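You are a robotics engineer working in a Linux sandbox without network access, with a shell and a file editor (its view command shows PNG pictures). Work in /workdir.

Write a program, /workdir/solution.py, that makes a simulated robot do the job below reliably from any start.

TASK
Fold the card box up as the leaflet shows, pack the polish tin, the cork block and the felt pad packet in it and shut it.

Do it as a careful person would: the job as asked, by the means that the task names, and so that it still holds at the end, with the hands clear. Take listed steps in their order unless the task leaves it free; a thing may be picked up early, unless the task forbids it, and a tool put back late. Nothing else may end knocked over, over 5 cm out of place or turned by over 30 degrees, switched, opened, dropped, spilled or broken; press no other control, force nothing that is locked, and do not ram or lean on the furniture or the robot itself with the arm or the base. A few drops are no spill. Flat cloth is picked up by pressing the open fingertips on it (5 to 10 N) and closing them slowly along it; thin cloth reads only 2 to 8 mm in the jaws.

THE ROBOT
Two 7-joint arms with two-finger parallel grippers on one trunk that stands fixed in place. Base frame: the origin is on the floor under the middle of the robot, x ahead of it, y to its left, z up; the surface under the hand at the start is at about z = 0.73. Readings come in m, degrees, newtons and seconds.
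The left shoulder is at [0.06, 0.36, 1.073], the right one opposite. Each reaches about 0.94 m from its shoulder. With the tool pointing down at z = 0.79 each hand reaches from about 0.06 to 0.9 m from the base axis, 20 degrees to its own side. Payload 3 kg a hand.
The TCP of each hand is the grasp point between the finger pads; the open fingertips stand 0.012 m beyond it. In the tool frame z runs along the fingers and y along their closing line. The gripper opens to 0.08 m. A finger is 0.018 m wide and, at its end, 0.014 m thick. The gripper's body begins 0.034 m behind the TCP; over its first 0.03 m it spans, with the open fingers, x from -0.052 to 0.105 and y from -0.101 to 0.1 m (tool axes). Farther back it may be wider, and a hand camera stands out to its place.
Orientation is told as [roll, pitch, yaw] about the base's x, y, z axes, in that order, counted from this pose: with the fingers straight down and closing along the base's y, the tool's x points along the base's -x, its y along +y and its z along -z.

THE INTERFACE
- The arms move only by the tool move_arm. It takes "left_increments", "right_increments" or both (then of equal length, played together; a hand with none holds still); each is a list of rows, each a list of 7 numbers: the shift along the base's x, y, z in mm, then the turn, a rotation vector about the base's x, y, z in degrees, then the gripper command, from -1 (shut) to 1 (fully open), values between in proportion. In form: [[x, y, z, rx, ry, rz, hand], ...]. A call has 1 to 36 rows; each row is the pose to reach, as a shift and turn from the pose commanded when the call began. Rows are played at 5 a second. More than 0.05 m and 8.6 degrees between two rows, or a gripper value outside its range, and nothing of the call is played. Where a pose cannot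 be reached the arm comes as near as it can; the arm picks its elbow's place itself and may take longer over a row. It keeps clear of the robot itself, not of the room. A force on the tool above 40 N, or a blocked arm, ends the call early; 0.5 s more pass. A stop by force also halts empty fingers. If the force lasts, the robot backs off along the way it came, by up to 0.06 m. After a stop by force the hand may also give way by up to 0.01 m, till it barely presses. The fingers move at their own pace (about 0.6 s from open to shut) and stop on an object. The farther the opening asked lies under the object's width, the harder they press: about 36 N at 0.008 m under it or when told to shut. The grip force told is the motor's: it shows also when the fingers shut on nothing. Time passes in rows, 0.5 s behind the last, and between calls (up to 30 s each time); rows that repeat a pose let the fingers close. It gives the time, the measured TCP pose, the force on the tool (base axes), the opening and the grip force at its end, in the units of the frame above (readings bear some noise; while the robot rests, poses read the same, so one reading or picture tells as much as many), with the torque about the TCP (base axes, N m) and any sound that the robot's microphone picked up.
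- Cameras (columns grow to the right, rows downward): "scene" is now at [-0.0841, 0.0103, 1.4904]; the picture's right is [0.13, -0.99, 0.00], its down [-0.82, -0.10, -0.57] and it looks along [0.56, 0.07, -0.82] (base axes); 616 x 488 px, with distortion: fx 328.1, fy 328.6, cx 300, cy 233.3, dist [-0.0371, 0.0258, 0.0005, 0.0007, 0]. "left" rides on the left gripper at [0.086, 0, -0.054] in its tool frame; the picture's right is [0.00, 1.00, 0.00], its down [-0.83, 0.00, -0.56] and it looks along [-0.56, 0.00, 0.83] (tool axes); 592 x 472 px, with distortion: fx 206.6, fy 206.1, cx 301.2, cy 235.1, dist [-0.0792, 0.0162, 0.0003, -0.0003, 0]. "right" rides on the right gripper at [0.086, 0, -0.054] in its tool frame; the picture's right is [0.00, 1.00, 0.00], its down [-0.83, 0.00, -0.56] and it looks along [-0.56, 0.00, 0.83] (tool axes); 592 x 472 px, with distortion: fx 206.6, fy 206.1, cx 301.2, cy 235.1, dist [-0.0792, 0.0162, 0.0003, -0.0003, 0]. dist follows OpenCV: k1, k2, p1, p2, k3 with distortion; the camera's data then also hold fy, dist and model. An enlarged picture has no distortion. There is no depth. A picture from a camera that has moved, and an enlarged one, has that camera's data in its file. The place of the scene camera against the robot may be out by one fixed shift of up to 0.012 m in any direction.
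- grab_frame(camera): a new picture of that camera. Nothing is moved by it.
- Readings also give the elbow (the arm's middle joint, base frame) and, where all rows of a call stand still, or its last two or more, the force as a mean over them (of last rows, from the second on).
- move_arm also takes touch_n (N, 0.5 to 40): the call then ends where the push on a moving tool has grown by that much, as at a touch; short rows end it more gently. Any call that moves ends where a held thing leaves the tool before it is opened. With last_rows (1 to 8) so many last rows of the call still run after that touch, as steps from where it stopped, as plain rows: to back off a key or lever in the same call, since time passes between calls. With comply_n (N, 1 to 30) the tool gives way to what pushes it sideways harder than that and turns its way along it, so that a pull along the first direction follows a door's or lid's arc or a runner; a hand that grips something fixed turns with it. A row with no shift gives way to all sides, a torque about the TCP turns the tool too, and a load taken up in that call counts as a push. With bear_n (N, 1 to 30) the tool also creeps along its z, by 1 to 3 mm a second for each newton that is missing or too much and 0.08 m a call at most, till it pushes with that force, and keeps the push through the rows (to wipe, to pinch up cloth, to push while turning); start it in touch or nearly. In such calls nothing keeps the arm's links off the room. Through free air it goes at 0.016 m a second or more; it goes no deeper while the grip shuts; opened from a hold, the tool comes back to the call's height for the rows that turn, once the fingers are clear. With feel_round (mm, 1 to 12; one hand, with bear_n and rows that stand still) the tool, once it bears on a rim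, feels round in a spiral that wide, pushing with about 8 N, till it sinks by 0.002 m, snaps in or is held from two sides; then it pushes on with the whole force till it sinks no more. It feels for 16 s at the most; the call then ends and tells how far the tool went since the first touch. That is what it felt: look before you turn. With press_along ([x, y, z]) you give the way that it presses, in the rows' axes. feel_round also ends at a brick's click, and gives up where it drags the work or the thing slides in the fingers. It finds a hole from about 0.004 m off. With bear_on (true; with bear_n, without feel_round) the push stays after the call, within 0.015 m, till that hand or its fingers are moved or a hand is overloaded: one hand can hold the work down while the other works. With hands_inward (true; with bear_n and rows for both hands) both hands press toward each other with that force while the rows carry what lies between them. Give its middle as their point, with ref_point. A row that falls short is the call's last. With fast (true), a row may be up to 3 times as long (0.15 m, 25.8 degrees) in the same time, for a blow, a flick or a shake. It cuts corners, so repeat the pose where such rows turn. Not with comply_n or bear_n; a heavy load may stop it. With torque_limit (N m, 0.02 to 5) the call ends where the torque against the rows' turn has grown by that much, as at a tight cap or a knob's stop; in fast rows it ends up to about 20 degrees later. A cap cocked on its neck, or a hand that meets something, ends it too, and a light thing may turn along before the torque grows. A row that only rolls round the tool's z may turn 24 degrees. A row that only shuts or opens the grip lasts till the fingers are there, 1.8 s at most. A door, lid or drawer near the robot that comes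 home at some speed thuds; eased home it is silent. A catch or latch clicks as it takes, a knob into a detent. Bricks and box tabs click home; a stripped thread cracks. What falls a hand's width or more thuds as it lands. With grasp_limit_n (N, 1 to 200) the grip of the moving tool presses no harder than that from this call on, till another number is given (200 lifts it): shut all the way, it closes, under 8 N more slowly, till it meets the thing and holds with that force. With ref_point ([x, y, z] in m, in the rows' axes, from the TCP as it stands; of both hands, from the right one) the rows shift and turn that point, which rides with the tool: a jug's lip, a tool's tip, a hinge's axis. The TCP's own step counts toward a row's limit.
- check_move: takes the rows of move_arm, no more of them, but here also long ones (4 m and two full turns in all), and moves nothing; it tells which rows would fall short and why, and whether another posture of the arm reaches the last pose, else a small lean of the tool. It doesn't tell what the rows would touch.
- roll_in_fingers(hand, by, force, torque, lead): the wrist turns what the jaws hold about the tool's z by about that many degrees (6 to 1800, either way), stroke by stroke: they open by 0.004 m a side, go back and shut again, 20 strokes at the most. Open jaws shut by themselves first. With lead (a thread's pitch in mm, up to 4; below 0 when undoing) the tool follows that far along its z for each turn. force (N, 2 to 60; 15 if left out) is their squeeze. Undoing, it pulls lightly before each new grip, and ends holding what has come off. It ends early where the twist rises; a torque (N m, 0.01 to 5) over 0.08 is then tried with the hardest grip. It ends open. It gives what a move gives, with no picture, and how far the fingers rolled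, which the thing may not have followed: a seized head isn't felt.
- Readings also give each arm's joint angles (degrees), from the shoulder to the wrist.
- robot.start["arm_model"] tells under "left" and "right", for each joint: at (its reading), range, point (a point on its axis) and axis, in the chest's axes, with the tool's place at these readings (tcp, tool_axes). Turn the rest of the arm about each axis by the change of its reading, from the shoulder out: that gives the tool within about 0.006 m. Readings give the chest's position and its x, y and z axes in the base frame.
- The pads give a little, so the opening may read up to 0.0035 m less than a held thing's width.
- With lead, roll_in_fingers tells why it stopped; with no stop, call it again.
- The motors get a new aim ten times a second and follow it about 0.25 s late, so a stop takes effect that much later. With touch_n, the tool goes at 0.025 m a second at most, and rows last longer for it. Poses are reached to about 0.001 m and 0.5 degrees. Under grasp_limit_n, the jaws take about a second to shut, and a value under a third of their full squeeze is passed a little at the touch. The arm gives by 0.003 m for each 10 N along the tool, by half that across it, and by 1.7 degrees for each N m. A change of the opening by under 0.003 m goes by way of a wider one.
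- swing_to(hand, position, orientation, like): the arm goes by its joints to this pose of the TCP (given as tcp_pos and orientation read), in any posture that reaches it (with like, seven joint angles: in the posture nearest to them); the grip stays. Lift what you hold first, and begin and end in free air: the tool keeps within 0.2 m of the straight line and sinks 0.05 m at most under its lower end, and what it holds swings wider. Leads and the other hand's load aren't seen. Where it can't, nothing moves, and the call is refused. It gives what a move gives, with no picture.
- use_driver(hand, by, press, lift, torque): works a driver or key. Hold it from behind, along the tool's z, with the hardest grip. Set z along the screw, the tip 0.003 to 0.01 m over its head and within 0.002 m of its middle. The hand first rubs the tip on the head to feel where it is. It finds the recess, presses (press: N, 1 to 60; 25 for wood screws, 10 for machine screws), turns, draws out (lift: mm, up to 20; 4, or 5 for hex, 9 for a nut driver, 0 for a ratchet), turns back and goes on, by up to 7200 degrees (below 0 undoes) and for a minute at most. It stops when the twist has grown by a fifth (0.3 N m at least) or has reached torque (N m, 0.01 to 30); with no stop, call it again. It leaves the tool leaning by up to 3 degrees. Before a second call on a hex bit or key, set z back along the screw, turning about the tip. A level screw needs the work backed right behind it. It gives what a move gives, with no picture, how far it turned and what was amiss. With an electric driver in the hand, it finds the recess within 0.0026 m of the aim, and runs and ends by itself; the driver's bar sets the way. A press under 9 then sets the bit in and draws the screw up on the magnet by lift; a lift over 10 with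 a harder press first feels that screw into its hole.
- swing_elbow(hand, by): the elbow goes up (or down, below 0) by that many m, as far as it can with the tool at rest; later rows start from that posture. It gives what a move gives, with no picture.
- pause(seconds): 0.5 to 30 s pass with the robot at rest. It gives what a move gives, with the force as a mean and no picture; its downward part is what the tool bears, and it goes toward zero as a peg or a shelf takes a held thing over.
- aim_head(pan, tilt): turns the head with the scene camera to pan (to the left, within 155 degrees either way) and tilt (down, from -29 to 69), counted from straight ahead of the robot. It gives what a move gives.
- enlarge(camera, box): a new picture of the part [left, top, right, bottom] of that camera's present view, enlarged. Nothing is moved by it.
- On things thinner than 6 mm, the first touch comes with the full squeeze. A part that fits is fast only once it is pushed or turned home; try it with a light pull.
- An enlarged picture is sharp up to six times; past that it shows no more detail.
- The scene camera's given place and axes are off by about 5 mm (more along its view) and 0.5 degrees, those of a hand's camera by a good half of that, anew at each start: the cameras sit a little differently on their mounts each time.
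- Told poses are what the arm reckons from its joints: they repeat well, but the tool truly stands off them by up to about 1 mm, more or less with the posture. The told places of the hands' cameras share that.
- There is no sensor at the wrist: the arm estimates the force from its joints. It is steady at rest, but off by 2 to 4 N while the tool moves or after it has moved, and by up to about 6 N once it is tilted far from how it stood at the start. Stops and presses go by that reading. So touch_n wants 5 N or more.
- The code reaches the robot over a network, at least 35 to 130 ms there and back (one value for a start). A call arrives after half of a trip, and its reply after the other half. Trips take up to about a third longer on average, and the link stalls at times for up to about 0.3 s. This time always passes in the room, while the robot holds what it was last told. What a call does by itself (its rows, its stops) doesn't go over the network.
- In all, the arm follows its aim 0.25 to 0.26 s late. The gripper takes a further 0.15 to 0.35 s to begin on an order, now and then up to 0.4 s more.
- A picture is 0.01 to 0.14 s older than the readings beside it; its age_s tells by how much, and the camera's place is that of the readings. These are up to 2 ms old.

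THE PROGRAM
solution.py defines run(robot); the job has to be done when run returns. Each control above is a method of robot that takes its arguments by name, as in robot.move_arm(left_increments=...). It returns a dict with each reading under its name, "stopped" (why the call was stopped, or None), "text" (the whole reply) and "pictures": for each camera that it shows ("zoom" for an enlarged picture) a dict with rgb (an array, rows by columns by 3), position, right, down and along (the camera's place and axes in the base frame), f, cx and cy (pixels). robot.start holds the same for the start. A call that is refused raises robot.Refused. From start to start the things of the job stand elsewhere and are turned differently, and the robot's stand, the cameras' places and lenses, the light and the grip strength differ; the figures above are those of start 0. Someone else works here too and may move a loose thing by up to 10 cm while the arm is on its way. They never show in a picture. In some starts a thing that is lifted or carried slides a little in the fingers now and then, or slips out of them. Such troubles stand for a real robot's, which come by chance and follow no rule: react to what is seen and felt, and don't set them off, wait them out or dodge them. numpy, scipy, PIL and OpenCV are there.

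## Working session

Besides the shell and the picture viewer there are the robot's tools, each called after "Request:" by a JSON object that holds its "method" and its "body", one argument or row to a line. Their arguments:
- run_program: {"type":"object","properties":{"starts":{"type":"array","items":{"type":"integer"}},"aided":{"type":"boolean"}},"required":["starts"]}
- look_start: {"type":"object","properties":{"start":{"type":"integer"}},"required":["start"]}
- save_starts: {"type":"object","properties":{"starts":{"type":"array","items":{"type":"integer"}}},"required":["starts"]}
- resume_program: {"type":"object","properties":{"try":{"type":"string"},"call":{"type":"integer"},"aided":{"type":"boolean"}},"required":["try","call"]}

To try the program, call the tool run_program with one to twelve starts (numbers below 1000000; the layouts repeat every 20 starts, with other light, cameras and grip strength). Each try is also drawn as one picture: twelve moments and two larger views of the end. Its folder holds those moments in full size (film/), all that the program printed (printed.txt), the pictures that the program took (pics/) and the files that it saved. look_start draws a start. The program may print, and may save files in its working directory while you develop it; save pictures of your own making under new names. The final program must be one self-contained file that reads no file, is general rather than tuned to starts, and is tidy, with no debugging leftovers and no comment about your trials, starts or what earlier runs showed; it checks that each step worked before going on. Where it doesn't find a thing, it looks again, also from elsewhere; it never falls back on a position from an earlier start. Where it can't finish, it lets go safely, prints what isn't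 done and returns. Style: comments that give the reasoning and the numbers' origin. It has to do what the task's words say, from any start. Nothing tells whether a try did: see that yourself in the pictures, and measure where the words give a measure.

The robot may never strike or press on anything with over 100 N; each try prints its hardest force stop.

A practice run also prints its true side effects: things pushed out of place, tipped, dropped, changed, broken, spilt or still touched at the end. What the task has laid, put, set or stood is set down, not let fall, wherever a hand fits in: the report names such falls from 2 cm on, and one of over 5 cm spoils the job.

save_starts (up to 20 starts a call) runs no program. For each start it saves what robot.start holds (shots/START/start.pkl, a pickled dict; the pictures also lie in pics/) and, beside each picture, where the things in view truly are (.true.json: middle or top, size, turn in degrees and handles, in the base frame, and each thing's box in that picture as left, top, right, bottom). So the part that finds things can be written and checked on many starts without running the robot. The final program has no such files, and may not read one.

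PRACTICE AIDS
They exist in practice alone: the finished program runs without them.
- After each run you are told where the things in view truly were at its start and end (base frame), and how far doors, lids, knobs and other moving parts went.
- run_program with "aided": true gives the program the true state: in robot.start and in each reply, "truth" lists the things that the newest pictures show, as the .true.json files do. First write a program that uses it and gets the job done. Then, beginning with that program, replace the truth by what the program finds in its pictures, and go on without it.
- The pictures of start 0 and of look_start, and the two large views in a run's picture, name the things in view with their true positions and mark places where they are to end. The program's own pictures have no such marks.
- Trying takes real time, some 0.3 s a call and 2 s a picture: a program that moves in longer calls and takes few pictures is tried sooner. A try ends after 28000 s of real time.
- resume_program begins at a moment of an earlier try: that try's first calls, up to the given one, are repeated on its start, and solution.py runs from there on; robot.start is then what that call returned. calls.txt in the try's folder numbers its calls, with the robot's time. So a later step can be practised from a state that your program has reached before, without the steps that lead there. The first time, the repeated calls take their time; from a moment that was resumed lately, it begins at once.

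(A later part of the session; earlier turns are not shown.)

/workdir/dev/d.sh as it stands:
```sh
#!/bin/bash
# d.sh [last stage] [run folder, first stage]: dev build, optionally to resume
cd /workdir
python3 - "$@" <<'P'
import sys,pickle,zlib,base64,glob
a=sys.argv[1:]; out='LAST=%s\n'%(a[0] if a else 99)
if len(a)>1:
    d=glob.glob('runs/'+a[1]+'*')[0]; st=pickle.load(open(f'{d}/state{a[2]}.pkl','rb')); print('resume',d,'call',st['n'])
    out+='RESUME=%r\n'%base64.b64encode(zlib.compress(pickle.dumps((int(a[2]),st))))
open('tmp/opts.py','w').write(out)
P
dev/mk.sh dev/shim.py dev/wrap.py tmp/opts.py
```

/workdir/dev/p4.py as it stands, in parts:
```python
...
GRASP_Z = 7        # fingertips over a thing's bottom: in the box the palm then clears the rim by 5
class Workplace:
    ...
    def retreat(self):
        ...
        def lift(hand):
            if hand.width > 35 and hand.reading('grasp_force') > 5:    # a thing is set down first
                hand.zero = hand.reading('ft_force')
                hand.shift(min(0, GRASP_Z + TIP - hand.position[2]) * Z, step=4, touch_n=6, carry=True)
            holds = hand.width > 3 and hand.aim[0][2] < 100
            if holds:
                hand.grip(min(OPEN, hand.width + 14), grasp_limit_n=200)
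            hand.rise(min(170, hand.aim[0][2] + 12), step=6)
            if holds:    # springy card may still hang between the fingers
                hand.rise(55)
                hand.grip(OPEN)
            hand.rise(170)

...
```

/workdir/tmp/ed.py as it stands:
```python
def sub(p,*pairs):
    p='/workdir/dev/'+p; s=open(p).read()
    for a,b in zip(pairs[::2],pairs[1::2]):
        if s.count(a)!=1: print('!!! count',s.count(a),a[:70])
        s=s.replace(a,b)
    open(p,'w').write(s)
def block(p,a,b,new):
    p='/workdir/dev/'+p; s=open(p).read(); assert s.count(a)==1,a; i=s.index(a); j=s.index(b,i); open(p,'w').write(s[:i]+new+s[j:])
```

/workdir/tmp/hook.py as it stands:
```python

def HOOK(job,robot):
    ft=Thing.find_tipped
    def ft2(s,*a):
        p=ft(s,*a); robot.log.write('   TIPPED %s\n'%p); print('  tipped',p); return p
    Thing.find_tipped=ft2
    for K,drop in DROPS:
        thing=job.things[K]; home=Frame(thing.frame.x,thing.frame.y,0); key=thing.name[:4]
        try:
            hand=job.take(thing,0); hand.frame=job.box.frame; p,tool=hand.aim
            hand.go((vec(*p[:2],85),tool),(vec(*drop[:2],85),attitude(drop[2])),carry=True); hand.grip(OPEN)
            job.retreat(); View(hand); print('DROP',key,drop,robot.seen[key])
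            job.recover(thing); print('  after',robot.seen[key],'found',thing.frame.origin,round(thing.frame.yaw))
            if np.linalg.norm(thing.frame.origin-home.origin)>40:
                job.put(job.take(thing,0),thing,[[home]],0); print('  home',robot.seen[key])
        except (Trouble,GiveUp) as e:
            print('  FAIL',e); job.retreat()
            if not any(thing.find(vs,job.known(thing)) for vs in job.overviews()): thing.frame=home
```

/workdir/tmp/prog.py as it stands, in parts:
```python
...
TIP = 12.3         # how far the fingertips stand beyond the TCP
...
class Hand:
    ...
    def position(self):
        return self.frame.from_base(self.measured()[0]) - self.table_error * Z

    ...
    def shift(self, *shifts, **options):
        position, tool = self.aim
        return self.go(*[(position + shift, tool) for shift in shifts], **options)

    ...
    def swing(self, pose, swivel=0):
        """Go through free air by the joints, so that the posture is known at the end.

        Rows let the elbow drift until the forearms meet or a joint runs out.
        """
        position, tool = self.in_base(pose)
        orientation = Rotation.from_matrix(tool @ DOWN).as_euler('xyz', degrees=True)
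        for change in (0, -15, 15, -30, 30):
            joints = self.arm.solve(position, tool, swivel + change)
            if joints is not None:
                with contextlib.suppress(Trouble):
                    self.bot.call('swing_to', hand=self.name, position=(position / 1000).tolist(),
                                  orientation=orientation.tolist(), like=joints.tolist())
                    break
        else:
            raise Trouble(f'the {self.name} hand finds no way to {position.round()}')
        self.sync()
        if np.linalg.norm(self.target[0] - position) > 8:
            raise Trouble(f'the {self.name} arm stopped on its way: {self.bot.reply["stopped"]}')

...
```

View /workdir/tmp/m.png

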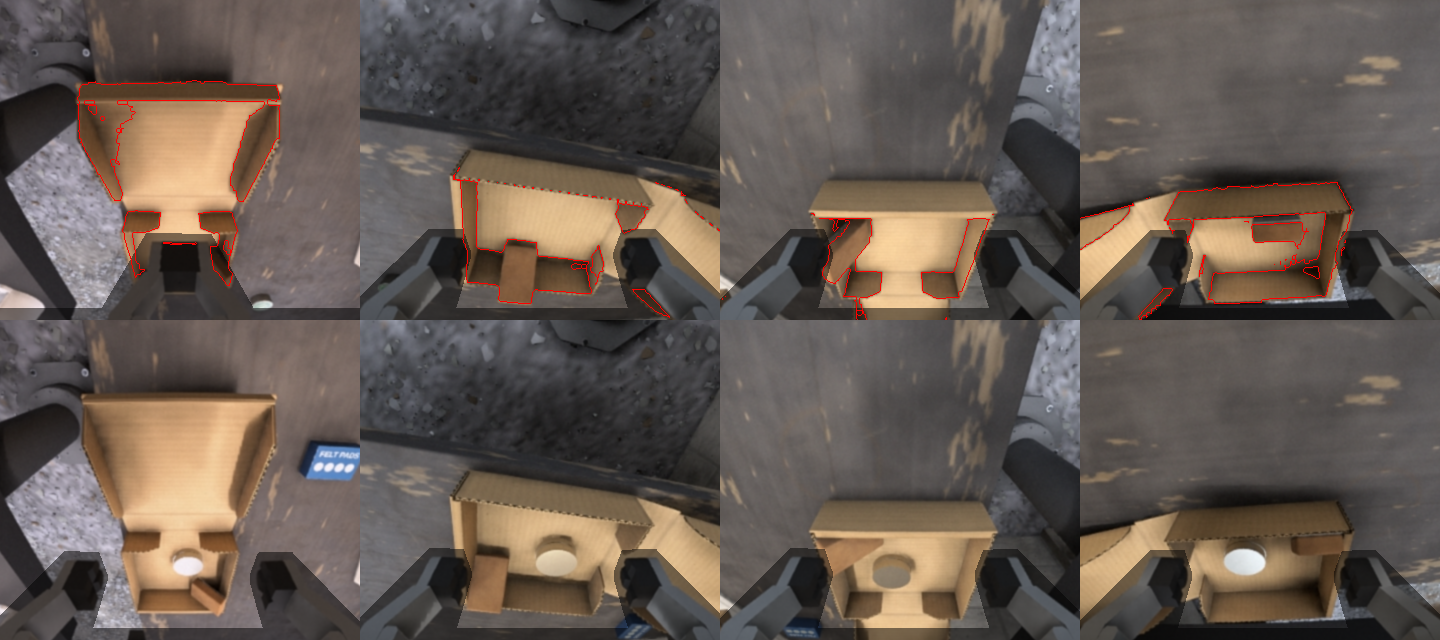

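```bash
cd /workdir && python3 - <<'E'
import sys; sys.path.insert(0,'tmp')
from ed import *
sub('p4.py',"""                hand.shift(min(0, GRASP_Z + TIP - hand.position[2]) * Z, step=4, touch_n=6, carry=True)
""","""                with contextlib.suppress(Trouble):
                    hand.shift(min(0, GRASP_Z + TIP - hand.position[2]) * Z, step=4, touch_n=6, carry=True)
""")
E
OMP_NUM_THREADS=1 timeout 500 python3 dev/mc.py "range(100)" 2 fold 2>&1 | tail -8; dev/d.sh; cat tmp/sum.sh
```

```text
26 box 528,-65,4,1 foot 655 wall 559 cork 431,-403,1 felt 702,350,3 poli 663,-402,0
    4:ears slack 0
60 box 495,-38,-16,1 foot 651 wall 556 cork 621,-410,18 felt 391,323,-37 poli 353,-388,0
    4:ears slack 0 err 5
66 box 508,106,12,-1 foot 668 wall 560 cork 707,-438,30 felt 716,237,59 poli 605,-494,0
    10:pack/take* leaf 3 | 10:pack/take leaf 2 | 10:pack/deliver/put leaf 2
80 box 497,-91,-19,1 foot 664 wall 552 cork 566,-405,28 felt 410,232,-27 poli 392,-323,0
    4:ears slack 0
#!/bin/bash
# sum.sh run: stops and troubles
for r in /workdir/runs/$1*; do echo "${r##*/}: $(grep -c LOOK $r/log.txt) looks"; grep "STOP" $r/log.txt | grep -v "changed by as much" | sed 's/(the readings are from after the stop)//' | cut -c1-${2:-170}; done
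```

Request:
{"method": "run_program", "body": {
  "starts": [100,101,102,103,104,105,106,107,108,109,110,111],
  "aided": true
}}

```text
start 100: the program ran to its end; ended at 623 s after 344 calls; force stops 0; side effects: none; picture: runs/049_start100/film.png
truly, at the start (base frame, m): card box middle [0.466, -0.038, 0.731], turned -1.0 degrees; polish tin middle [0.607, -0.302, 0.74], turned 137.0 degrees; card box inside top [0.466, -0.036, 0.733], turned -1.0 degrees; cork block middle [0.368, -0.333, 0.739], turned 13.0 degrees; felt pad packet middle [0.453, 0.5, 0.74], turned 62.0 degrees; leaflet middle [0.818, 0.144, 0.863], turned -107.0 degrees; card box right lid wing middle [0.57, 0.19, 0.731], turned to 0.0 degrees (shut 90.0, open 0.0); card box right back ear middle [0.578, 0.076, 0.731], turned to 0.0 degrees (shut 90.0, open 0.0); card box lid middle [0.469, 0.188, 0.731], turned to 0.0 degrees (shut 90.0, open 0.0); card box back wall middle [0.468, 0.078, 0.731], turned to -0.0 degrees (shut 90.0, open 0.0); card box lid flap middle [0.471, 0.294, 0.731], turned to 0.0 degrees (shut 90.0, open 0.0); card box right side middle [0.577, -0.04, 0.731], turned to 0.0 degrees (shut 90.0, open 0.0); card box inner wall middle [0.464, -0.208, 0.731], turned to 0.0 degrees (shut 90.0, open 0.0); card box right front ear middle [0.575, -0.157, 0.731], turned to -0.0 degrees (shut 90.0, open 0.0); card box wall top middle [0.464, -0.181, 0.731], turned to -0.0 degrees (shut 90.0, open 0.0); card box front wall middle [0.464, -0.154, 0.731], turned to -0.0 degrees (shut 90.0, open 0.0)
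truly, at the end (base frame, m): card box wall top middle [0.405, -0.188, 0.779], turned to 94.4 degrees (shut 90.0, open 0.0); card box front wall middle [0.405, -0.192, 0.756], turned to 89.4 degrees (shut 90.0, open 0.0); card box inner wall middle [0.405, -0.184, 0.755], turned to 84.7 degrees (shut 90.0, open 0.0); card box lid flap middle [0.405, -0.18, 0.756], turned to 86.0 degrees (shut 90.0, open 0.0); card box lid middle [0.405, -0.093, 0.778], turned to 93.6 degrees (shut 90.0, open 0.0); card box back wall middle [0.405, -0.007, 0.756], turned to 87.5 degrees (shut 90.0, open 0.0); card box right lid wing middle [0.485, -0.096, 0.759], turned to 98.4 degrees (shut 90.0, open 0.0); card box left lid wing middle [0.326, -0.095, 0.759], turned to 98.1 degrees (shut 90.0, open 0.0); card box right side middle [0.492, -0.1, 0.756], turned to 89.7 degrees (shut 90.0, open 0.0); card box left side middle [0.319, -0.1, 0.756], turned to 89.7 degrees (shut 90.0, open 0.0); leaflet middle [0.818, 0.144, 0.863], turned -107.0 degrees
truly, parts that move: card box right lid wing turns from 90 (shut) to 0 (open) degrees: 0 at the start, 0 to 170.2 on the way, 98.4 at the end; card box right back ear turns from 90 (shut) to 0 (open) degrees: 0 at the start, -65.6 to 159.3 on the way, 89.4 at the end; card box lid turns from 90 (shut) to 0 (open) degrees: 0 at the start, -1.4 to 93.6 on the way, 93.6 at the end; card box back wall turns from 90 (shut) to 0 (open) degrees: -0 at the start, -1 to 87.5 on the way, 87.5 at the end; card box lid flap turns from 90 (shut) to 0 (open) degrees: 0 at the start, 0 to 128.7 on the way, 86 at the end; card box right side turns from 90 (shut) to 0 (open) degrees: 0 at the start, 0 to 157 on the way, 89.7 at the end; card box inner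 wall turns from 90 (shut) to 0 (open) degrees: 0 at the start, -1.2 to 104.1 on the way, 84.7 at the end; card box right front ear turns from 90 (shut) to 0 (open) degrees: -0 at the start, -65.7 to 147.9 on the way, 89.6 at the end
done

start 101: the program ran to its end; ended at 643 s after 350 calls; force stops 0; side effects: none; picture: runs/049_start101/film.png
truly, at the start (base frame, m): card box middle [0.619, 0.207, 0.731], turned 172.0 degrees; polish tin middle [0.764, -0.22, 0.74], turned 79.0 degrees; card box inside top [0.619, 0.206, 0.733], turned 172.0 degrees; cork block middle [0.659, -0.213, 0.739], turned 84.0 degrees; felt pad packet middle [0.587, 0.492, 0.74], turned 114.0 degrees; card box right front ear middle [0.527, 0.339, 0.731], turned to -0.0 degrees (shut 90.0, open 0.0); card box right side middle [0.509, 0.223, 0.731], turned to 0.0 degrees (shut 90.0, open 0.0); card box lid flap middle [0.571, -0.122, 0.731], turned to 0.0 degrees (shut 90.0, open 0.0); card box front wall middle [0.636, 0.322, 0.731], turned to -0.0 degrees (shut 90.0, open 0.0); card box wall top middle [0.64, 0.349, 0.731], turned to -0.0 degrees (shut 90.0, open 0.0); card box inner wall middle [0.644, 0.376, 0.731], turned to 0.0 degrees (shut 90.0, open 0.0); card box right lid wing middle [0.486, -0.005, 0.731], turned to 0.0 degrees (shut 90.0, open 0.0); card box lid middle [0.586, -0.017, 0.731], turned to 0.0 degrees (shut 90.0, open 0.0); card box right back ear middle [0.493, 0.109, 0.731], turned to 0.0 degrees (shut 90.0, open 0.0); card box left lid wing middle [0.685, -0.034, 0.731], turned to 0.0 degrees (shut 90.0, open 0.0); card box back wall middle [0.602, 0.093, 0.731], turned to -0.0 degrees (shut 90.0, open 0.0)
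truly, at the end (base frame, m): card box wall top middle [0.53, 0.197, 0.78], turned to 90.3 degrees (shut 90.0, open 0.0); card box lid flap middle [0.53, 0.189, 0.759], turned to 86.8 degrees (shut 90.0, open 0.0); card box front wall middle [0.53, 0.2, 0.756], turned to 89.4 degrees (shut 90.0, open 0.0); card box inner wall middle [0.53, 0.193, 0.756], turned to 88.8 degrees (shut 90.0, open 0.0); card box lid middle [0.529, 0.101, 0.779], turned to 92.8 degrees (shut 90.0, open 0.0); card box back wall middle [0.527, 0.016, 0.756], turned to 87.4 degrees (shut 90.0, open 0.0); card box right lid wing middle [0.449, 0.105, 0.761], turned to 97.0 degrees (shut 90.0, open 0.0); card box right side middle [0.442, 0.11, 0.756], turned to 89.3 degrees (shut 90.0, open 0.0); card box left side middle [0.615, 0.107, 0.756], turned to 89.2 degrees (shut 90.0, open 0.0)
truly, parts that move: card box right front ear turns from 90 (shut) to 0 (open) degrees: -0 at the start, -68.1 to 149.8 on the way, 89.6 at the end; card box right side turns from 90 (shut) to 0 (open) degrees: 0 at the start, -0.8 to 157.7 on the way, 89.3 at the end; card box lid flap turns from 90 (shut) to 0 (open) degrees: 0 at the start, 0 to 130.6 on the way, 86.8 at the end; card box front wall turns from 90 (shut) to 0 (open) degrees: -0 at the start, -0 to 90.5 on the way, 89.4 at the end; card box wall top turns from 90 (shut) to 0 (open) degrees: -0 at the start, -0 to 98.2 on the way, 90.3 at the end; card box inner wall turns from 90 (shut) to 0 (open) degrees: 0 at the start, -1.3 to 107.6 on the way, 88.8 at the end; card box right lid wing turns from 90 (shut) to 0 (open) degrees: 0 at the start, -1.2 to 167.2 on the way, 97 at the end; card box lid turns from 90 (shut) to 0 (open) degrees: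 0 at the start, -1.6 to 92.8 on the way, 92.8 at the end
done

start 102: the program ran to its end; ended at 755 s after 423 calls; force stops 1, the hardest at 40 N; side effects: none; picture: runs/049_start102/film.png
truly, at the start (base frame, m): card box middle [0.624, 0.066, 0.731], turned 12.0 degrees; polish tin middle [0.788, -0.149, 0.74], turned -154.0 degrees; card box inside top [0.624, 0.068, 0.733], turned 12.0 degrees; cork block middle [0.675, -0.195, 0.739], turned 176.0 degrees; felt pad packet middle [0.622, 0.607, 0.74], turned 67.0 degrees; card box left lid wing middle [0.48, 0.27, 0.731], turned to 0.0 degrees (shut 90.0, open 0.0); card box lid flap middle [0.558, 0.391, 0.731], turned to 0.0 degrees (shut 90.0, open 0.0); card box lid middle [0.579, 0.288, 0.731], turned to 0.0 degrees (shut 90.0, open 0.0); card box left back ear middle [0.493, 0.157, 0.731], turned to 0.0 degrees (shut 90.0, open 0.0); card box right lid wing middle [0.677, 0.311, 0.731], turned to 0.0 degrees (shut 90.0, open 0.0); card box back wall middle [0.601, 0.179, 0.731], turned to -0.0 degrees (shut 90.0, open 0.0); card box left front ear middle [0.54, -0.071, 0.731], turned to -0.0 degrees (shut 90.0, open 0.0); card box inner wall middle [0.659, -0.101, 0.731], turned to 0.0 degrees (shut 90.0, open 0.0); card box wall top middle [0.653, -0.074, 0.731], turned to -0.0 degrees (shut 90.0, open 0.0); card box front wall middle [0.648, -0.047, 0.731], turned to -0.0 degrees (shut 90.0, open 0.0); card box right back ear middle [0.709, 0.201, 0.731], turned to 0.0 degrees (shut 90.0, open 0.0)
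truly, at the end (base frame, m): card box middle [0.533, -0.105, 0.731], turned 1.0 degrees; card box inside top [0.533, -0.103, 0.733], turned 1.0 degrees; card box wall top middle [0.534, -0.193, 0.779], turned to 94.2 degrees (shut 90.0, open 0.0); card box front wall middle [0.534, -0.197, 0.756], turned to 89.4 degrees (shut 90.0, open 0.0); card box inner wall middle [0.534, -0.19, 0.755], turned to 85.0 degrees (shut 90.0, open 0.0); card box lid flap middle [0.534, -0.185, 0.756], turned to 85.9 degrees (shut 90.0, open 0.0); card box lid middle [0.533, -0.098, 0.777], turned to 93.8 degrees (shut 90.0, open 0.0); card box back wall middle [0.532, -0.012, 0.756], turned to 87.5 degrees (shut 90.0, open 0.0); card box left lid wing middle [0.453, -0.101, 0.759], turned to 96.8 degrees (shut 90.0, open 0.0); card box left side middle [0.447, -0.106, 0.756], turned to 90.0 degrees (shut 90.0, open 0.0); card box right side middle [0.62, -0.104, 0.756], turned to 90.1 degrees (shut 90.0, open 0.0)
truly, parts that move: card box left lid wing turns from 90 (shut) to 0 (open) degrees: 0 at the start, -0.4 to 169.9 on the way, 96.8 at the end; card box lid flap turns from 90 (shut) to 0 (open) degrees: 0 at the start, 0 to 132 on the way, 85.9 at the end; card box lid turns from 90 (shut) to 0 (open) degrees: 0 at the start, -1.1 to 93.8 on the way, 93.8 at the end; card box left back ear turns from 90 (shut) to 0 (open) degrees: 0 at the start, -63.7 to 159.9 on the way, 89.4 at the end; card box right lid wing turns from 90 (shut) to 0 (open) degrees: 0 at the start, 0 to 169.6 on the way, 96.3 at the end; card box back wall turns from 90 (shut) to 0 (open) degrees: -0 at the start, -0.1 to 87.5 on the way, 87.5 at the end; card box left front ear turns from 90 (shut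) to 0 (open) degrees: -0 at the start, -63.7 to 151.2 on the way, 89.6 at the end; card box inner wall turns from 90 (shut) to 0 (open) degrees: 0 at the start, -1.2 to 103.7 on the way, 85 at the end
done

start 103: the program ran to its end; ended at 671 s after 369 calls; force stops 0; side effects: none; picture: runs/049_start103/film.png
truly, at the start (base frame, m): card box middle [0.663, 0.166, 0.731], turned 136.0 degrees; polish tin middle [0.759, -0.364, 0.74], turned 7.0 degrees; card box inside top [0.661, 0.165, 0.733], turned 136.0 degrees; cork block middle [0.691, -0.082, 0.739], turned -74.0 degrees; felt pad packet middle [0.696, 0.508, 0.74], turned 81.0 degrees; card box right side middle [0.583, 0.243, 0.731], turned to 0.0 degrees (shut 90.0, open 0.0); card box right back ear middle [0.503, 0.159, 0.731], turned to 0.0 degrees (shut 90.0, open 0.0); card box left lid wing middle [0.577, -0.069, 0.731], turned to 0.0 degrees (shut 90.0, open 0.0); card box right front ear middle [0.664, 0.328, 0.731], turned to -0.0 degrees (shut 90.0, open 0.0); card box left back ear middle [0.663, 0.007, 0.731], turned to 0.0 degrees (shut 90.0, open 0.0); card box right lid wing middle [0.431, 0.07, 0.731], turned to 0.0 degrees (shut 90.0, open 0.0); card box lid flap middle [0.433, -0.074, 0.731], turned to 0.0 degrees (shut 90.0, open 0.0); card box lid middle [0.506, 0.002, 0.731], turned to 0.0 degrees (shut 90.0, open 0.0); card box back wall middle [0.583, 0.082, 0.731], turned to -0.0 degrees (shut 90.0, open 0.0); card box front wall middle [0.743, 0.25, 0.731], turned to -0.0 degrees (shut 90.0, open 0.0); card box wall top middle [0.761, 0.27, 0.731], turned to -0.0 degrees (shut 90.0, open 0.0)
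truly, at the end (base frame, m): card box inside top [0.527, 0.1, 0.733], turned -180.0 degrees; card box wall top middle [0.526, 0.191, 0.78], turned to 89.7 degrees (shut 90.0, open 0.0); card box lid flap middle [0.526, 0.182, 0.76], turned to 87.1 degrees (shut 90.0, open 0.0); card box front wall middle [0.526, 0.194, 0.756], turned to 89.4 degrees (shut 90.0, open 0.0); card box inner wall middle [0.526, 0.187, 0.756], turned to 89.4 degrees (shut 90.0, open 0.0); card box lid middle [0.527, 0.095, 0.779], turned to 92.5 degrees (shut 90.0, open 0.0); card box back wall middle [0.527, 0.009, 0.756], turned to 87.5 degrees (shut 90.0, open 0.0); card box left side middle [0.614, 0.102, 0.756], turned to 89.2 degrees (shut 90.0, open 0.0); card box right side middle [0.44, 0.102, 0.756], turned to 89.2 degrees (shut 90.0, open 0.0)
truly, parts that move: card box right side turns from 90 (shut) to 0 (open) degrees: 0 at the start, -0.6 to 156.7 on the way, 89.2 at the end; card box right back ear turns from 90 (shut) to 0 (open) degrees: 0 at the start, -64.9 to 160.1 on the way, 89.8 at the end; card box left lid wing turns from 90 (shut) to 0 (open) degrees: 0 at the start, 0 to 170.6 on the way, 99 at the end; card box right front ear turns from 90 (shut) to 0 (open) degrees: -0 at the start, -65 to 147.6 on the way, 89.6 at the end; card box left back ear turns from 90 (shut) to 0 (open) degrees: 0 at the start, -38.3 to 157.7 on the way, 90.6 at the end; card box right lid wing turns from 90 (shut) to 0 (open) degrees: 0 at the start, -1.1 to 170.8 on the way, 99.1 at the end; card box lid flap turns from 90 (shut) to 0 (open) degrees: 0 at the start, 0 to 131.9 on the way, 87.1 at the end; card box lid turns from 90 (shut) to 0 (open) degrees: 0 at the start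, -1.7 to 92.5 on the way, 92.5 at the end
done

start 104: the program ran to its end; ended at 101 s after 74 calls; force stops 0; side effects: none; picture: runs/049_start104/film.png
truly, at the start (base frame, m): card box middle [0.484, -0.104, 0.731], turned 14.0 degrees; polish tin middle [0.305, -0.28, 0.74], turned 47.0 degrees; card box inside top [0.483, -0.103, 0.733], turned 14.0 degrees; cork block middle [0.416, -0.376, 0.739], turned -132.0 degrees; felt pad packet middle [0.428, 0.382, 0.74], turned 178.0 degrees; card box lid middle [0.43, 0.115, 0.731], turned to 0.0 degrees (shut 90.0, open 0.0); card box back wall middle [0.456, 0.008, 0.731], turned to -0.0 degrees (shut 90.0, open 0.0); card box right lid wing middle [0.527, 0.143, 0.731], turned to 0.0 degrees (shut 90.0, open 0.0); card box right back ear middle [0.563, 0.034, 0.731], turned to 0.0 degrees (shut 90.0, open 0.0); card box inner wall middle [0.524, -0.27, 0.731], turned to 0.0 degrees (shut 90.0, open 0.0); card box left lid wing middle [0.331, 0.094, 0.731], turned to 0.0 degrees (shut 90.0, open 0.0); card box wall top middle [0.518, -0.243, 0.731], turned to -0.0 degrees (shut 90.0, open 0.0); card box lid flap middle [0.404, 0.218, 0.731], turned to 0.0 degrees (shut 90.0, open 0.0); card box left back ear middle [0.349, -0.019, 0.731], turned to 0.0 degrees (shut 90.0, open 0.0); leaflet middle [0.763, 0.069, 0.863], turned -95.0 degrees; card box front wall middle [0.511, -0.217, 0.731], turned to -0.0 degrees (shut 90.0, open 0.0)
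truly, at the end (base frame, m): card box middle [0.484, -0.104, 0.731], turned 14.0 degrees; polish tin middle [0.358, -0.521, 0.74], turned 54.0 degrees; card box inside top [0.483, -0.103, 0.733], turned 14.0 degrees; cork block middle [0.418, -0.41, 0.739], turned -180.0 degrees; felt pad packet middle [0.506, 0.38, 0.74], turned -180.0 degrees; card box left front ear middle [0.405, -0.245, 0.731], turned to -0.0 degrees (shut 90.0, open 0.0); card box lid flap middle [0.404, 0.218, 0.731], turned to 0.0 degrees (shut 90.0, open 0.0); card box inner wall middle [0.524, -0.27, 0.731], turned to 0.0 degrees (shut 90.0, open 0.0); card box wall top middle [0.518, -0.243, 0.731], turned to -0.0 degrees (shut 90.0, open 0.0); card box front wall middle [0.511, -0.217, 0.731], turned to -0.0 degrees (shut 90.0, open 0.0); card box left side middle [0.376, -0.131, 0.731], turned to 0.0 degrees (shut 90.0, open 0.0); card box lid middle [0.43, 0.115, 0.731], turned to 0.0 degrees (shut 90.0, open 0.0); card box right lid wing middle [0.527, 0.143, 0.731], turned to 0.0 degrees (shut 90.0, open 0.0); card box left lid wing middle [0.331, 0.094, 0.731], turned to 0.0 degrees (shut 90.0, open 0.0); card box right front ear middle [0.619, -0.192, 0.731], turned to -0.0 degrees (shut 90.0, open 0.0)
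truly, parts that move: card box lid turns from 90 (shut) to 0 (open) degrees: 0 at the start, 0 to 0 on the way, 0 at the end; card box back wall turns from 90 (shut) to 0 (open) degrees: -0 at the start, -0 to -0 on the way, -0 at the end; card box right lid wing turns from 90 (shut) to 0 (open) degrees: 0 at the start, 0 to 0 on the way, 0 at the end; card box right back ear turns from 90 (shut) to 0 (open) degrees: 0 at the start, 0 to 0 on the way, 0 at the end; card box inner wall turns from 90 (shut) to 0 (open) degrees: 0 at the start, 0 to 0 on the way, 0 at the end; card box left lid wing turns from 90 (shut) to 0 (open) degrees: 0 at the start, 0 to 0 on the way, 0 at the end; card box wall top turns from 90 (shut) to 0 (open) degrees: -0 at the start, -0 to -0 on the way, -0 at the end; card box lid flap turns from 90 (shut) to 0 (open) degrees: 0 at the start, 0 to 0 on the way, 0 at the end
Moving the polish tin: stopped in row 12 (right hand): the held thing left the tool; the commanded pose is now the measured one
Stopped: making room the polish tin was not found again

start 105: the program ran to its end; ended at 625 s after 346 calls; force stops 0; side effects: none; picture: runs/049_start105/film.png
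truly, at the start (base frame, m): card box middle [0.418, -0.078, 0.731], turned 10.0 degrees; polish tin middle [0.473, -0.332, 0.74], turned -46.0 degrees; card box inside top [0.417, -0.077, 0.733], turned 10.0 degrees; cork block middle [0.675, -0.256, 0.739], turned -119.0 degrees; felt pad packet middle [0.55, 0.378, 0.74], turned 74.0 degrees; leaflet middle [0.769, 0.06, 0.863], turned -86.0 degrees; card box inner wall middle [0.448, -0.246, 0.731], turned to 0.0 degrees (shut 90.0, open 0.0); card box wall top middle [0.443, -0.219, 0.731], turned to -0.0 degrees (shut 90.0, open 0.0); card box front wall middle [0.438, -0.192, 0.731], turned to -0.0 degrees (shut 90.0, open 0.0); card box right back ear middle [0.506, 0.054, 0.731], turned to 0.0 degrees (shut 90.0, open 0.0); card box right front ear middle [0.547, -0.175, 0.731], turned to -0.0 degrees (shut 90.0, open 0.0); card box right lid wing middle [0.476, 0.165, 0.731], turned to 0.0 degrees (shut 90.0, open 0.0); card box left front ear middle [0.33, -0.213, 0.731], turned to -0.0 degrees (shut 90.0, open 0.0); card box right side middle [0.527, -0.059, 0.731], turned to 0.0 degrees (shut 90.0, open 0.0); card box lid middle [0.378, 0.144, 0.731], turned to 0.0 degrees (shut 90.0, open 0.0); card box back wall middle [0.397, 0.036, 0.731], turned to -0.0 degrees (shut 90.0, open 0.0)
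truly, at the end (base frame, m): card box middle [0.407, -0.104, 0.731], turned 2.0 degrees; card box inside top [0.407, -0.103, 0.733], turned 2.0 degrees; card box wall top middle [0.41, -0.193, 0.779], turned to 94.9 degrees (shut 90.0, open 0.0); card box front wall middle [0.41, -0.196, 0.756], turned to 89.4 degrees (shut 90.0, open 0.0); card box lid flap middle [0.41, -0.185, 0.758], turned to 86.6 degrees (shut 90.0, open 0.0); card box inner wall middle [0.41, -0.189, 0.755], turned to 84.3 degrees (shut 90.0, open 0.0); card box lid middle [0.407, -0.097, 0.779], turned to 93.0 degrees (shut 90.0, open 0.0); card box back wall middle [0.404, -0.012, 0.756], turned to 87.4 degrees (shut 90.0, open 0.0); card box left lid wing middle [0.328, -0.103, 0.76], turned to 99.0 degrees (shut 90.0, open 0.0); card box left side middle [0.321, -0.107, 0.756], turned to 89.8 degrees (shut 90.0, open 0.0); card box right side middle [0.494, -0.101, 0.756], turned to 89.8 degrees (shut 90.0, open 0.0); leaflet middle [0.769, 0.06, 0.863], turned -86.0 degrees
truly, parts that move: card box inner wall turns from 90 (shut) to 0 (open) degrees: 0 at the start, -1.2 to 106.1 on the way, 84.3 at the end; card box wall top turns from 90 (shut) to 0 (open) degrees: -0 at the start, -0 to 97.5 on the way, 94.9 at the end; card box front wall turns from 90 (shut) to 0 (open) degrees: -0 at the start, -0 to 90.8 on the way, 89.4 at the end; card box right back ear turns from 90 (shut) to 0 (open) degrees: 0 at the start, -68 to 158 on the way, 89.4 at the end; card box right front ear turns from 90 (shut) to 0 (open) degrees: -0 at the start, -68 to 146.1 on the way, 89.6 at the end; card box right lid wing turns from 90 (shut) to 0 (open) degrees: 0 at the start, 0 to 171.8 on the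 way, 99.4 at the end; card box left front ear turns from 90 (shut) to 0 (open) degrees: -0 at the start, -56.4 to 149.8 on the way, 89.6 at the end; card box right side turns from 90 (shut) to 0 (open) degrees: 0 at the start, 0 to 157.7 on the way, 89.8 at the end
done

start 106: the program ran to its end; ended at 658 s after 368 calls; force stops 1, the hardest at 40 N; side effects: none; picture: runs/049_start106/film.png
truly, at the start (base frame, m): card box middle [0.549, 0.036, 0.731], turned -175.0 degrees; polish tin middle [0.398, -0.281, 0.74], turned 103.0 degrees; card box inside top [0.549, 0.034, 0.733], turned -175.0 degrees; cork block middle [0.441, -0.44, 0.739], turned -145.0 degrees; felt pad packet middle [0.419, 0.342, 0.74], turned -155.0 degrees; card box right lid wing middle [0.469, -0.202, 0.731], turned to 0.0 degrees (shut 90.0, open 0.0); card box inner wall middle [0.534, 0.205, 0.731], turned to 0.0 degrees (shut 90.0, open 0.0); card box left front ear middle [0.648, 0.163, 0.731], turned to -0.0 degrees (shut 90.0, open 0.0); card box wall top middle [0.536, 0.179, 0.731], turned to -0.0 degrees (shut 90.0, open 0.0); card box front wall middle [0.538, 0.151, 0.731], turned to -0.0 degrees (shut 90.0, open 0.0); card box lid flap middle [0.579, -0.295, 0.731], turned to 0.0 degrees (shut 90.0, open 0.0); card box lid middle [0.569, -0.189, 0.731], turned to 0.0 degrees (shut 90.0, open 0.0); card box right back ear middle [0.449, -0.089, 0.731], turned to 0.0 degrees (shut 90.0, open 0.0); leaflet middle [0.823, 0.077, 0.863], turned -70.0 degrees; card box right front ear middle [0.428, 0.143, 0.731], turned to -0.0 degrees (shut 90.0, open 0.0); card box left side middle [0.659, 0.046, 0.731], turned to 0.0 degrees (shut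 90.0, open 0.0)
truly, at the end (base frame, m): card box middle [0.396, 0.109, 0.731], turned -179.0 degrees; card box wall top middle [0.394, 0.197, 0.779], turned to 93.0 degrees (shut 90.0, open 0.0); card box front wall middle [0.394, 0.2, 0.756], turned to 89.4 degrees (shut 90.0, open 0.0); card box lid flap middle [0.394, 0.189, 0.759], turned to 86.7 degrees (shut 90.0, open 0.0); card box inner wall middle [0.394, 0.193, 0.756], turned to 86.2 degrees (shut 90.0, open 0.0); card box lid middle [0.396, 0.101, 0.779], turned to 92.9 degrees (shut 90.0, open 0.0); card box back wall middle [0.398, 0.016, 0.756], turned to 87.4 degrees (shut 90.0, open 0.0); card box right side middle [0.309, 0.106, 0.756], turned to 89.6 degrees (shut 90.0, open 0.0); card box left side middle [0.483, 0.111, 0.756], turned to 89.5 degrees (shut 90.0, open 0.0)
truly, parts that move: card box right lid wing turns from 90 (shut) to 0 (open) degrees: 0 at the start, -0.3 to 169.9 on the way, 98.4 at the end; card box inner wall turns from 90 (shut) to 0 (open) degrees: 0 at the start, -1.3 to 108.8 on the way, 86.2 at the end; card box left front ear turns from 90 (shut) to 0 (open) degrees: -0 at the start, -57.2 to 145.2 on the way, 89.6 at the end; card box wall top turns from 90 (shut) to 0 (open) degrees: -0 at the start, -0 to 98 on the way, 93 at the end; card box front wall turns from 90 (shut) to 0 (open) degrees: -0 at the start, -0 to 90.6 on the way, 89.4 at the end; card box lid flap turns from 90 (shut) to 0 (open) degrees: 0 at the start, 0 to 127.9 on the way, 86.7 at the end; card box lid turns from 90 (shut) to 0 (open) degrees: 0 at the start, -1.5 to 92.9 on the way, 92.9 at the end; card box right back ear turns from 90 (shut) to 0 (open) degrees: 0 at the start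, -60.8 to 160.9 on the way, 89.4 at the end
done

start 107: the program ran to its end; ended at 661 s after 363 calls; force stops 1, the hardest at 40 N; side effects: none; picture: runs/049_start107/film.png
truly, at the start (base frame, m): card box middle [0.607, -0.049, 0.731], turned 12.0 degrees; polish tin middle [0.553, -0.336, 0.74], turned 38.0 degrees; card box inside top [0.607, -0.047, 0.733], turned 12.0 degrees; cork block middle [0.62, -0.426, 0.739], turned 32.0 degrees; felt pad packet middle [0.653, 0.343, 0.74], turned -75.0 degrees; card box left lid wing middle [0.462, 0.155, 0.731], turned to 0.0 degrees (shut 90.0, open 0.0); card box lid middle [0.561, 0.173, 0.731], turned to 0.0 degrees (shut 90.0, open 0.0); card box left back ear middle [0.476, 0.041, 0.731], turned to 0.0 degrees (shut 90.0, open 0.0); card box back wall middle [0.584, 0.064, 0.731], turned to -0.0 degrees (shut 90.0, open 0.0); card box lid flap middle [0.54, 0.276, 0.731], turned to 0.0 degrees (shut 90.0, open 0.0); card box inner wall middle [0.642, -0.216, 0.731], turned to 0.0 degrees (shut 90.0, open 0.0); card box right lid wing middle [0.659, 0.196, 0.731], turned to 0.0 degrees (shut 90.0, open 0.0); card box left front ear middle [0.523, -0.186, 0.731], turned to -0.0 degrees (shut 90.0, open 0.0); card box wall top middle [0.636, -0.189, 0.731], turned to -0.0 degrees (shut 90.0, open 0.0); card box right back ear middle [0.692, 0.086, 0.731], turned to 0.0 degrees (shut 90.0, open 0.0); card box front wall middle [0.631, -0.162, 0.731], turned to -0.0 degrees (shut 90.0, open 0.0)
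truly, at the end (base frame, m): card box wall top middle [0.488, -0.192, 0.779], turned to 93.8 degrees (shut 90.0, open 0.0); card box front wall middle [0.488, -0.195, 0.756], turned to 89.4 degrees (shut 90.0, open 0.0); card box lid flap middle [0.487, -0.184, 0.758], turned to 86.5 degrees (shut 90.0, open 0.0); card box inner wall middle [0.487, -0.188, 0.755], turned to 85.3 degrees (shut 90.0, open 0.0); card box lid middle [0.485, -0.096, 0.779], turned to 93.2 degrees (shut 90.0, open 0.0); card box back wall middle [0.483, -0.011, 0.756], turned to 87.4 degrees (shut 90.0, open 0.0); card box left lid wing middle [0.406, -0.102, 0.76], turned to 97.8 degrees (shut 90.0, open 0.0); card box left side middle [0.399, -0.106, 0.756], turned to 89.7 degrees (shut 90.0, open 0.0); card box right side middle [0.572, -0.101, 0.756], turned to 89.7 degrees (shut 90.0, open 0.0); leaflet middle [0.905, 0.06, 0.863], turned -71.0 degrees
truly, parts that move: card box left lid wing turns from 90 (shut) to 0 (open) degrees: 0 at the start, -0.2 to 169 on the way, 97.8 at the end; card box lid turns from 90 (shut) to 0 (open) degrees: 0 at the start, -1.4 to 93.2 on the way, 93.2 at the end; card box left back ear turns from 90 (shut) to 0 (open) degrees: 0 at the start, -63.4 to 160.1 on the way, 89.4 at the end; card box back wall turns from 90 (shut) to 0 (open) degrees: -0 at the start, -0.1 to 87.4 on the way, 87.4 at the end; card box lid flap turns from 90 (shut) to 0 (open) degrees: 0 at the start, 0 to 131 on the way, 86.5 at the end; card box inner wall turns from 90 (shut) to 0 (open) degrees: 0 at the start, -1.1 to 108.1 on the way, 85.3 at the end; card box right lid wing turns from 90 (shut) to 0 (open) degrees: 0 at the start, 0 to 170.5 on the way, 98.9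 at the end; card box left front ear turns from 90 (shut) to 0 (open) degrees: -0 at the start, -63.4 to 149.2 on the way, 89.6 at the end
done

start 108: the program ran to its end; ended at 655 s after 344 calls; force stops 0; side effects: none; picture: runs/049_start108/film.png
truly, at the start (base frame, m): card box middle [0.583, -0.083, 0.731], turned -11.0 degrees; polish tin middle [0.458, -0.388, 0.74], turned -171.0 degrees; card box inside top [0.584, -0.081, 0.733], turned -11.0 degrees; cork block middle [0.392, -0.18, 0.739], turned 84.0 degrees; felt pad packet middle [0.63, 0.411, 0.74], turned -66.0 degrees; card box lid middle [0.626, 0.14, 0.731], turned to 0.0 degrees (shut 90.0, open 0.0); leaflet middle [0.86, 0.164, 0.863], turned -73.0 degrees; card box right lid wing middle [0.725, 0.124, 0.731], turned to 0.0 degrees (shut 90.0, open 0.0); card box back wall middle [0.605, 0.031, 0.731], turned to 0.0 degrees (shut 90.0, open 0.0); card box right back ear middle [0.713, 0.01, 0.731], turned to 0.0 degrees (shut 90.0, open 0.0); card box lid flap middle [0.645, 0.244, 0.731], turned to 0.0 degrees (shut 90.0, open 0.0); card box left lid wing middle [0.527, 0.161, 0.731], turned to 0.0 degrees (shut 90.0, open 0.0); card box left back ear middle [0.496, 0.051, 0.731], turned to 0.0 degrees (shut 90.0, open 0.0); card box inner wall middle [0.552, -0.25, 0.731], turned to 0.0 degrees (shut 90.0, open 0.0); card box wall top middle [0.557, -0.223, 0.731], turned to 0.0 degrees (shut 90.0, open 0.0); card box right side middle [0.692, -0.103, 0.731], turned to -0.0 degrees (shut 90.0, open 0.0)
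truly, at the end (base frame, m): card box wall top middle [0.475, -0.189, 0.779], turned to 92.3 degrees (shut 90.0, open 0.0); card box lid flap middle [0.475, -0.181, 0.762], turned to 87.8 degrees (shut 90.0, open 0.0); card box front wall middle [0.474, -0.192, 0.756], turned to 89.4 degrees (shut 90.0, open 0.0); card box inner wall middle [0.475, -0.185, 0.756], turned to 86.9 degrees (shut 90.0, open 0.0); card box lid middle [0.48, -0.093, 0.781], turned to 91.7 degrees (shut 90.0, open 0.0); card box left lid wing middle [0.401, -0.092, 0.762], turned to 98.3 degrees (shut 90.0, open 0.0); card box back wall middle [0.485, -0.008, 0.756], turned to 87.4 degrees (shut 90.0, open 0.0); card box left side middle [0.393, -0.095, 0.756], turned to 89.4 degrees (shut 90.0, open 0.0); card box right side middle [0.566, -0.105, 0.756], turned to 89.4 degrees (shut 90.0, open 0.0); leaflet middle [0.86, 0.164, 0.863], turned -73.0 degrees
truly, parts that move: card box lid turns from 90 (shut) to 0 (open) degrees: 0 at the start, -1.7 to 91.7 on the way, 91.7 at the end; card box right lid wing turns from 90 (shut) to 0 (open) degrees: 0 at the start, 0 to 170.2 on the way, 98.9 at the end; card box back wall turns from 90 (shut) to 0 (open) degrees: 0 at the start, -0.2 to 90.6 on the way, 87.4 at the end; card box right back ear turns from 90 (shut) to 0 (open) degrees: 0 at the start, -40.6 to 157.5 on the way, 90.7 at the end; card box lid flap turns from 90 (shut) to 0 (open) degrees: 0 at the start, 0 to 129.9 on the way, 87.8 at the end; card box left lid wing turns from 90 (shut) to 0 (open) degrees: 0 at the start, 0 to 169.3 on the way, 98.3 at the end; card box left back ear turns from 90 (shut) to 0 (open) degrees: 0 at the start, -58.8 to 159.8 on the way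, 90.1 at the end; card box inner wall turns from 90 (shut) to 0 (open) degrees: 0 at the start, -1.1 to 108.9 on the way, 86.9 at the end
done

start 109: the program ran to its end; ended at 700 s after 398 calls; force stops 0; side effects: none; picture: runs/049_start109/film.png
truly, at the start (base frame, m): card box middle [0.615, 0.016, 0.731], turned -3.0 degrees; polish tin middle [0.522, -0.345, 0.74], turned 100.0 degrees; card box inside top [0.615, 0.018, 0.733], turned -3.0 degrees; cork block middle [0.689, -0.266, 0.739], turned -52.0 degrees; felt pad packet middle [0.489, 0.36, 0.74], turned 45.0 degrees; card box inner wall middle [0.608, -0.154, 0.731], turned to 0.0 degrees (shut 90.0, open 0.0); card box left front ear middle [0.5, -0.096, 0.731], turned to -0.0 degrees (shut 90.0, open 0.0); card box wall top middle [0.609, -0.127, 0.731], turned to -0.0 degrees (shut 90.0, open 0.0); card box front wall middle [0.61, -0.099, 0.731], turned to -0.0 degrees (shut 90.0, open 0.0); card box lid middle [0.625, 0.242, 0.731], turned to 0.0 degrees (shut 90.0, open 0.0); card box lid flap middle [0.63, 0.348, 0.731], turned to 0.0 degrees (shut 90.0, open 0.0); card box left lid wing middle [0.525, 0.25, 0.731], turned to 0.0 degrees (shut 90.0, open 0.0); card box right lid wing middle [0.726, 0.241, 0.731], turned to 0.0 degrees (shut 90.0, open 0.0); card box back wall middle [0.62, 0.132, 0.731], turned to -0.0 degrees (shut 90.0, open 0.0); card box right front ear middle [0.72, -0.106, 0.731], turned to -0.0 degrees (shut 90.0, open 0.0); card box left back ear middle [0.51, 0.136, 0.731], turned to 0.0 degrees (shut 90.0, open 0.0)
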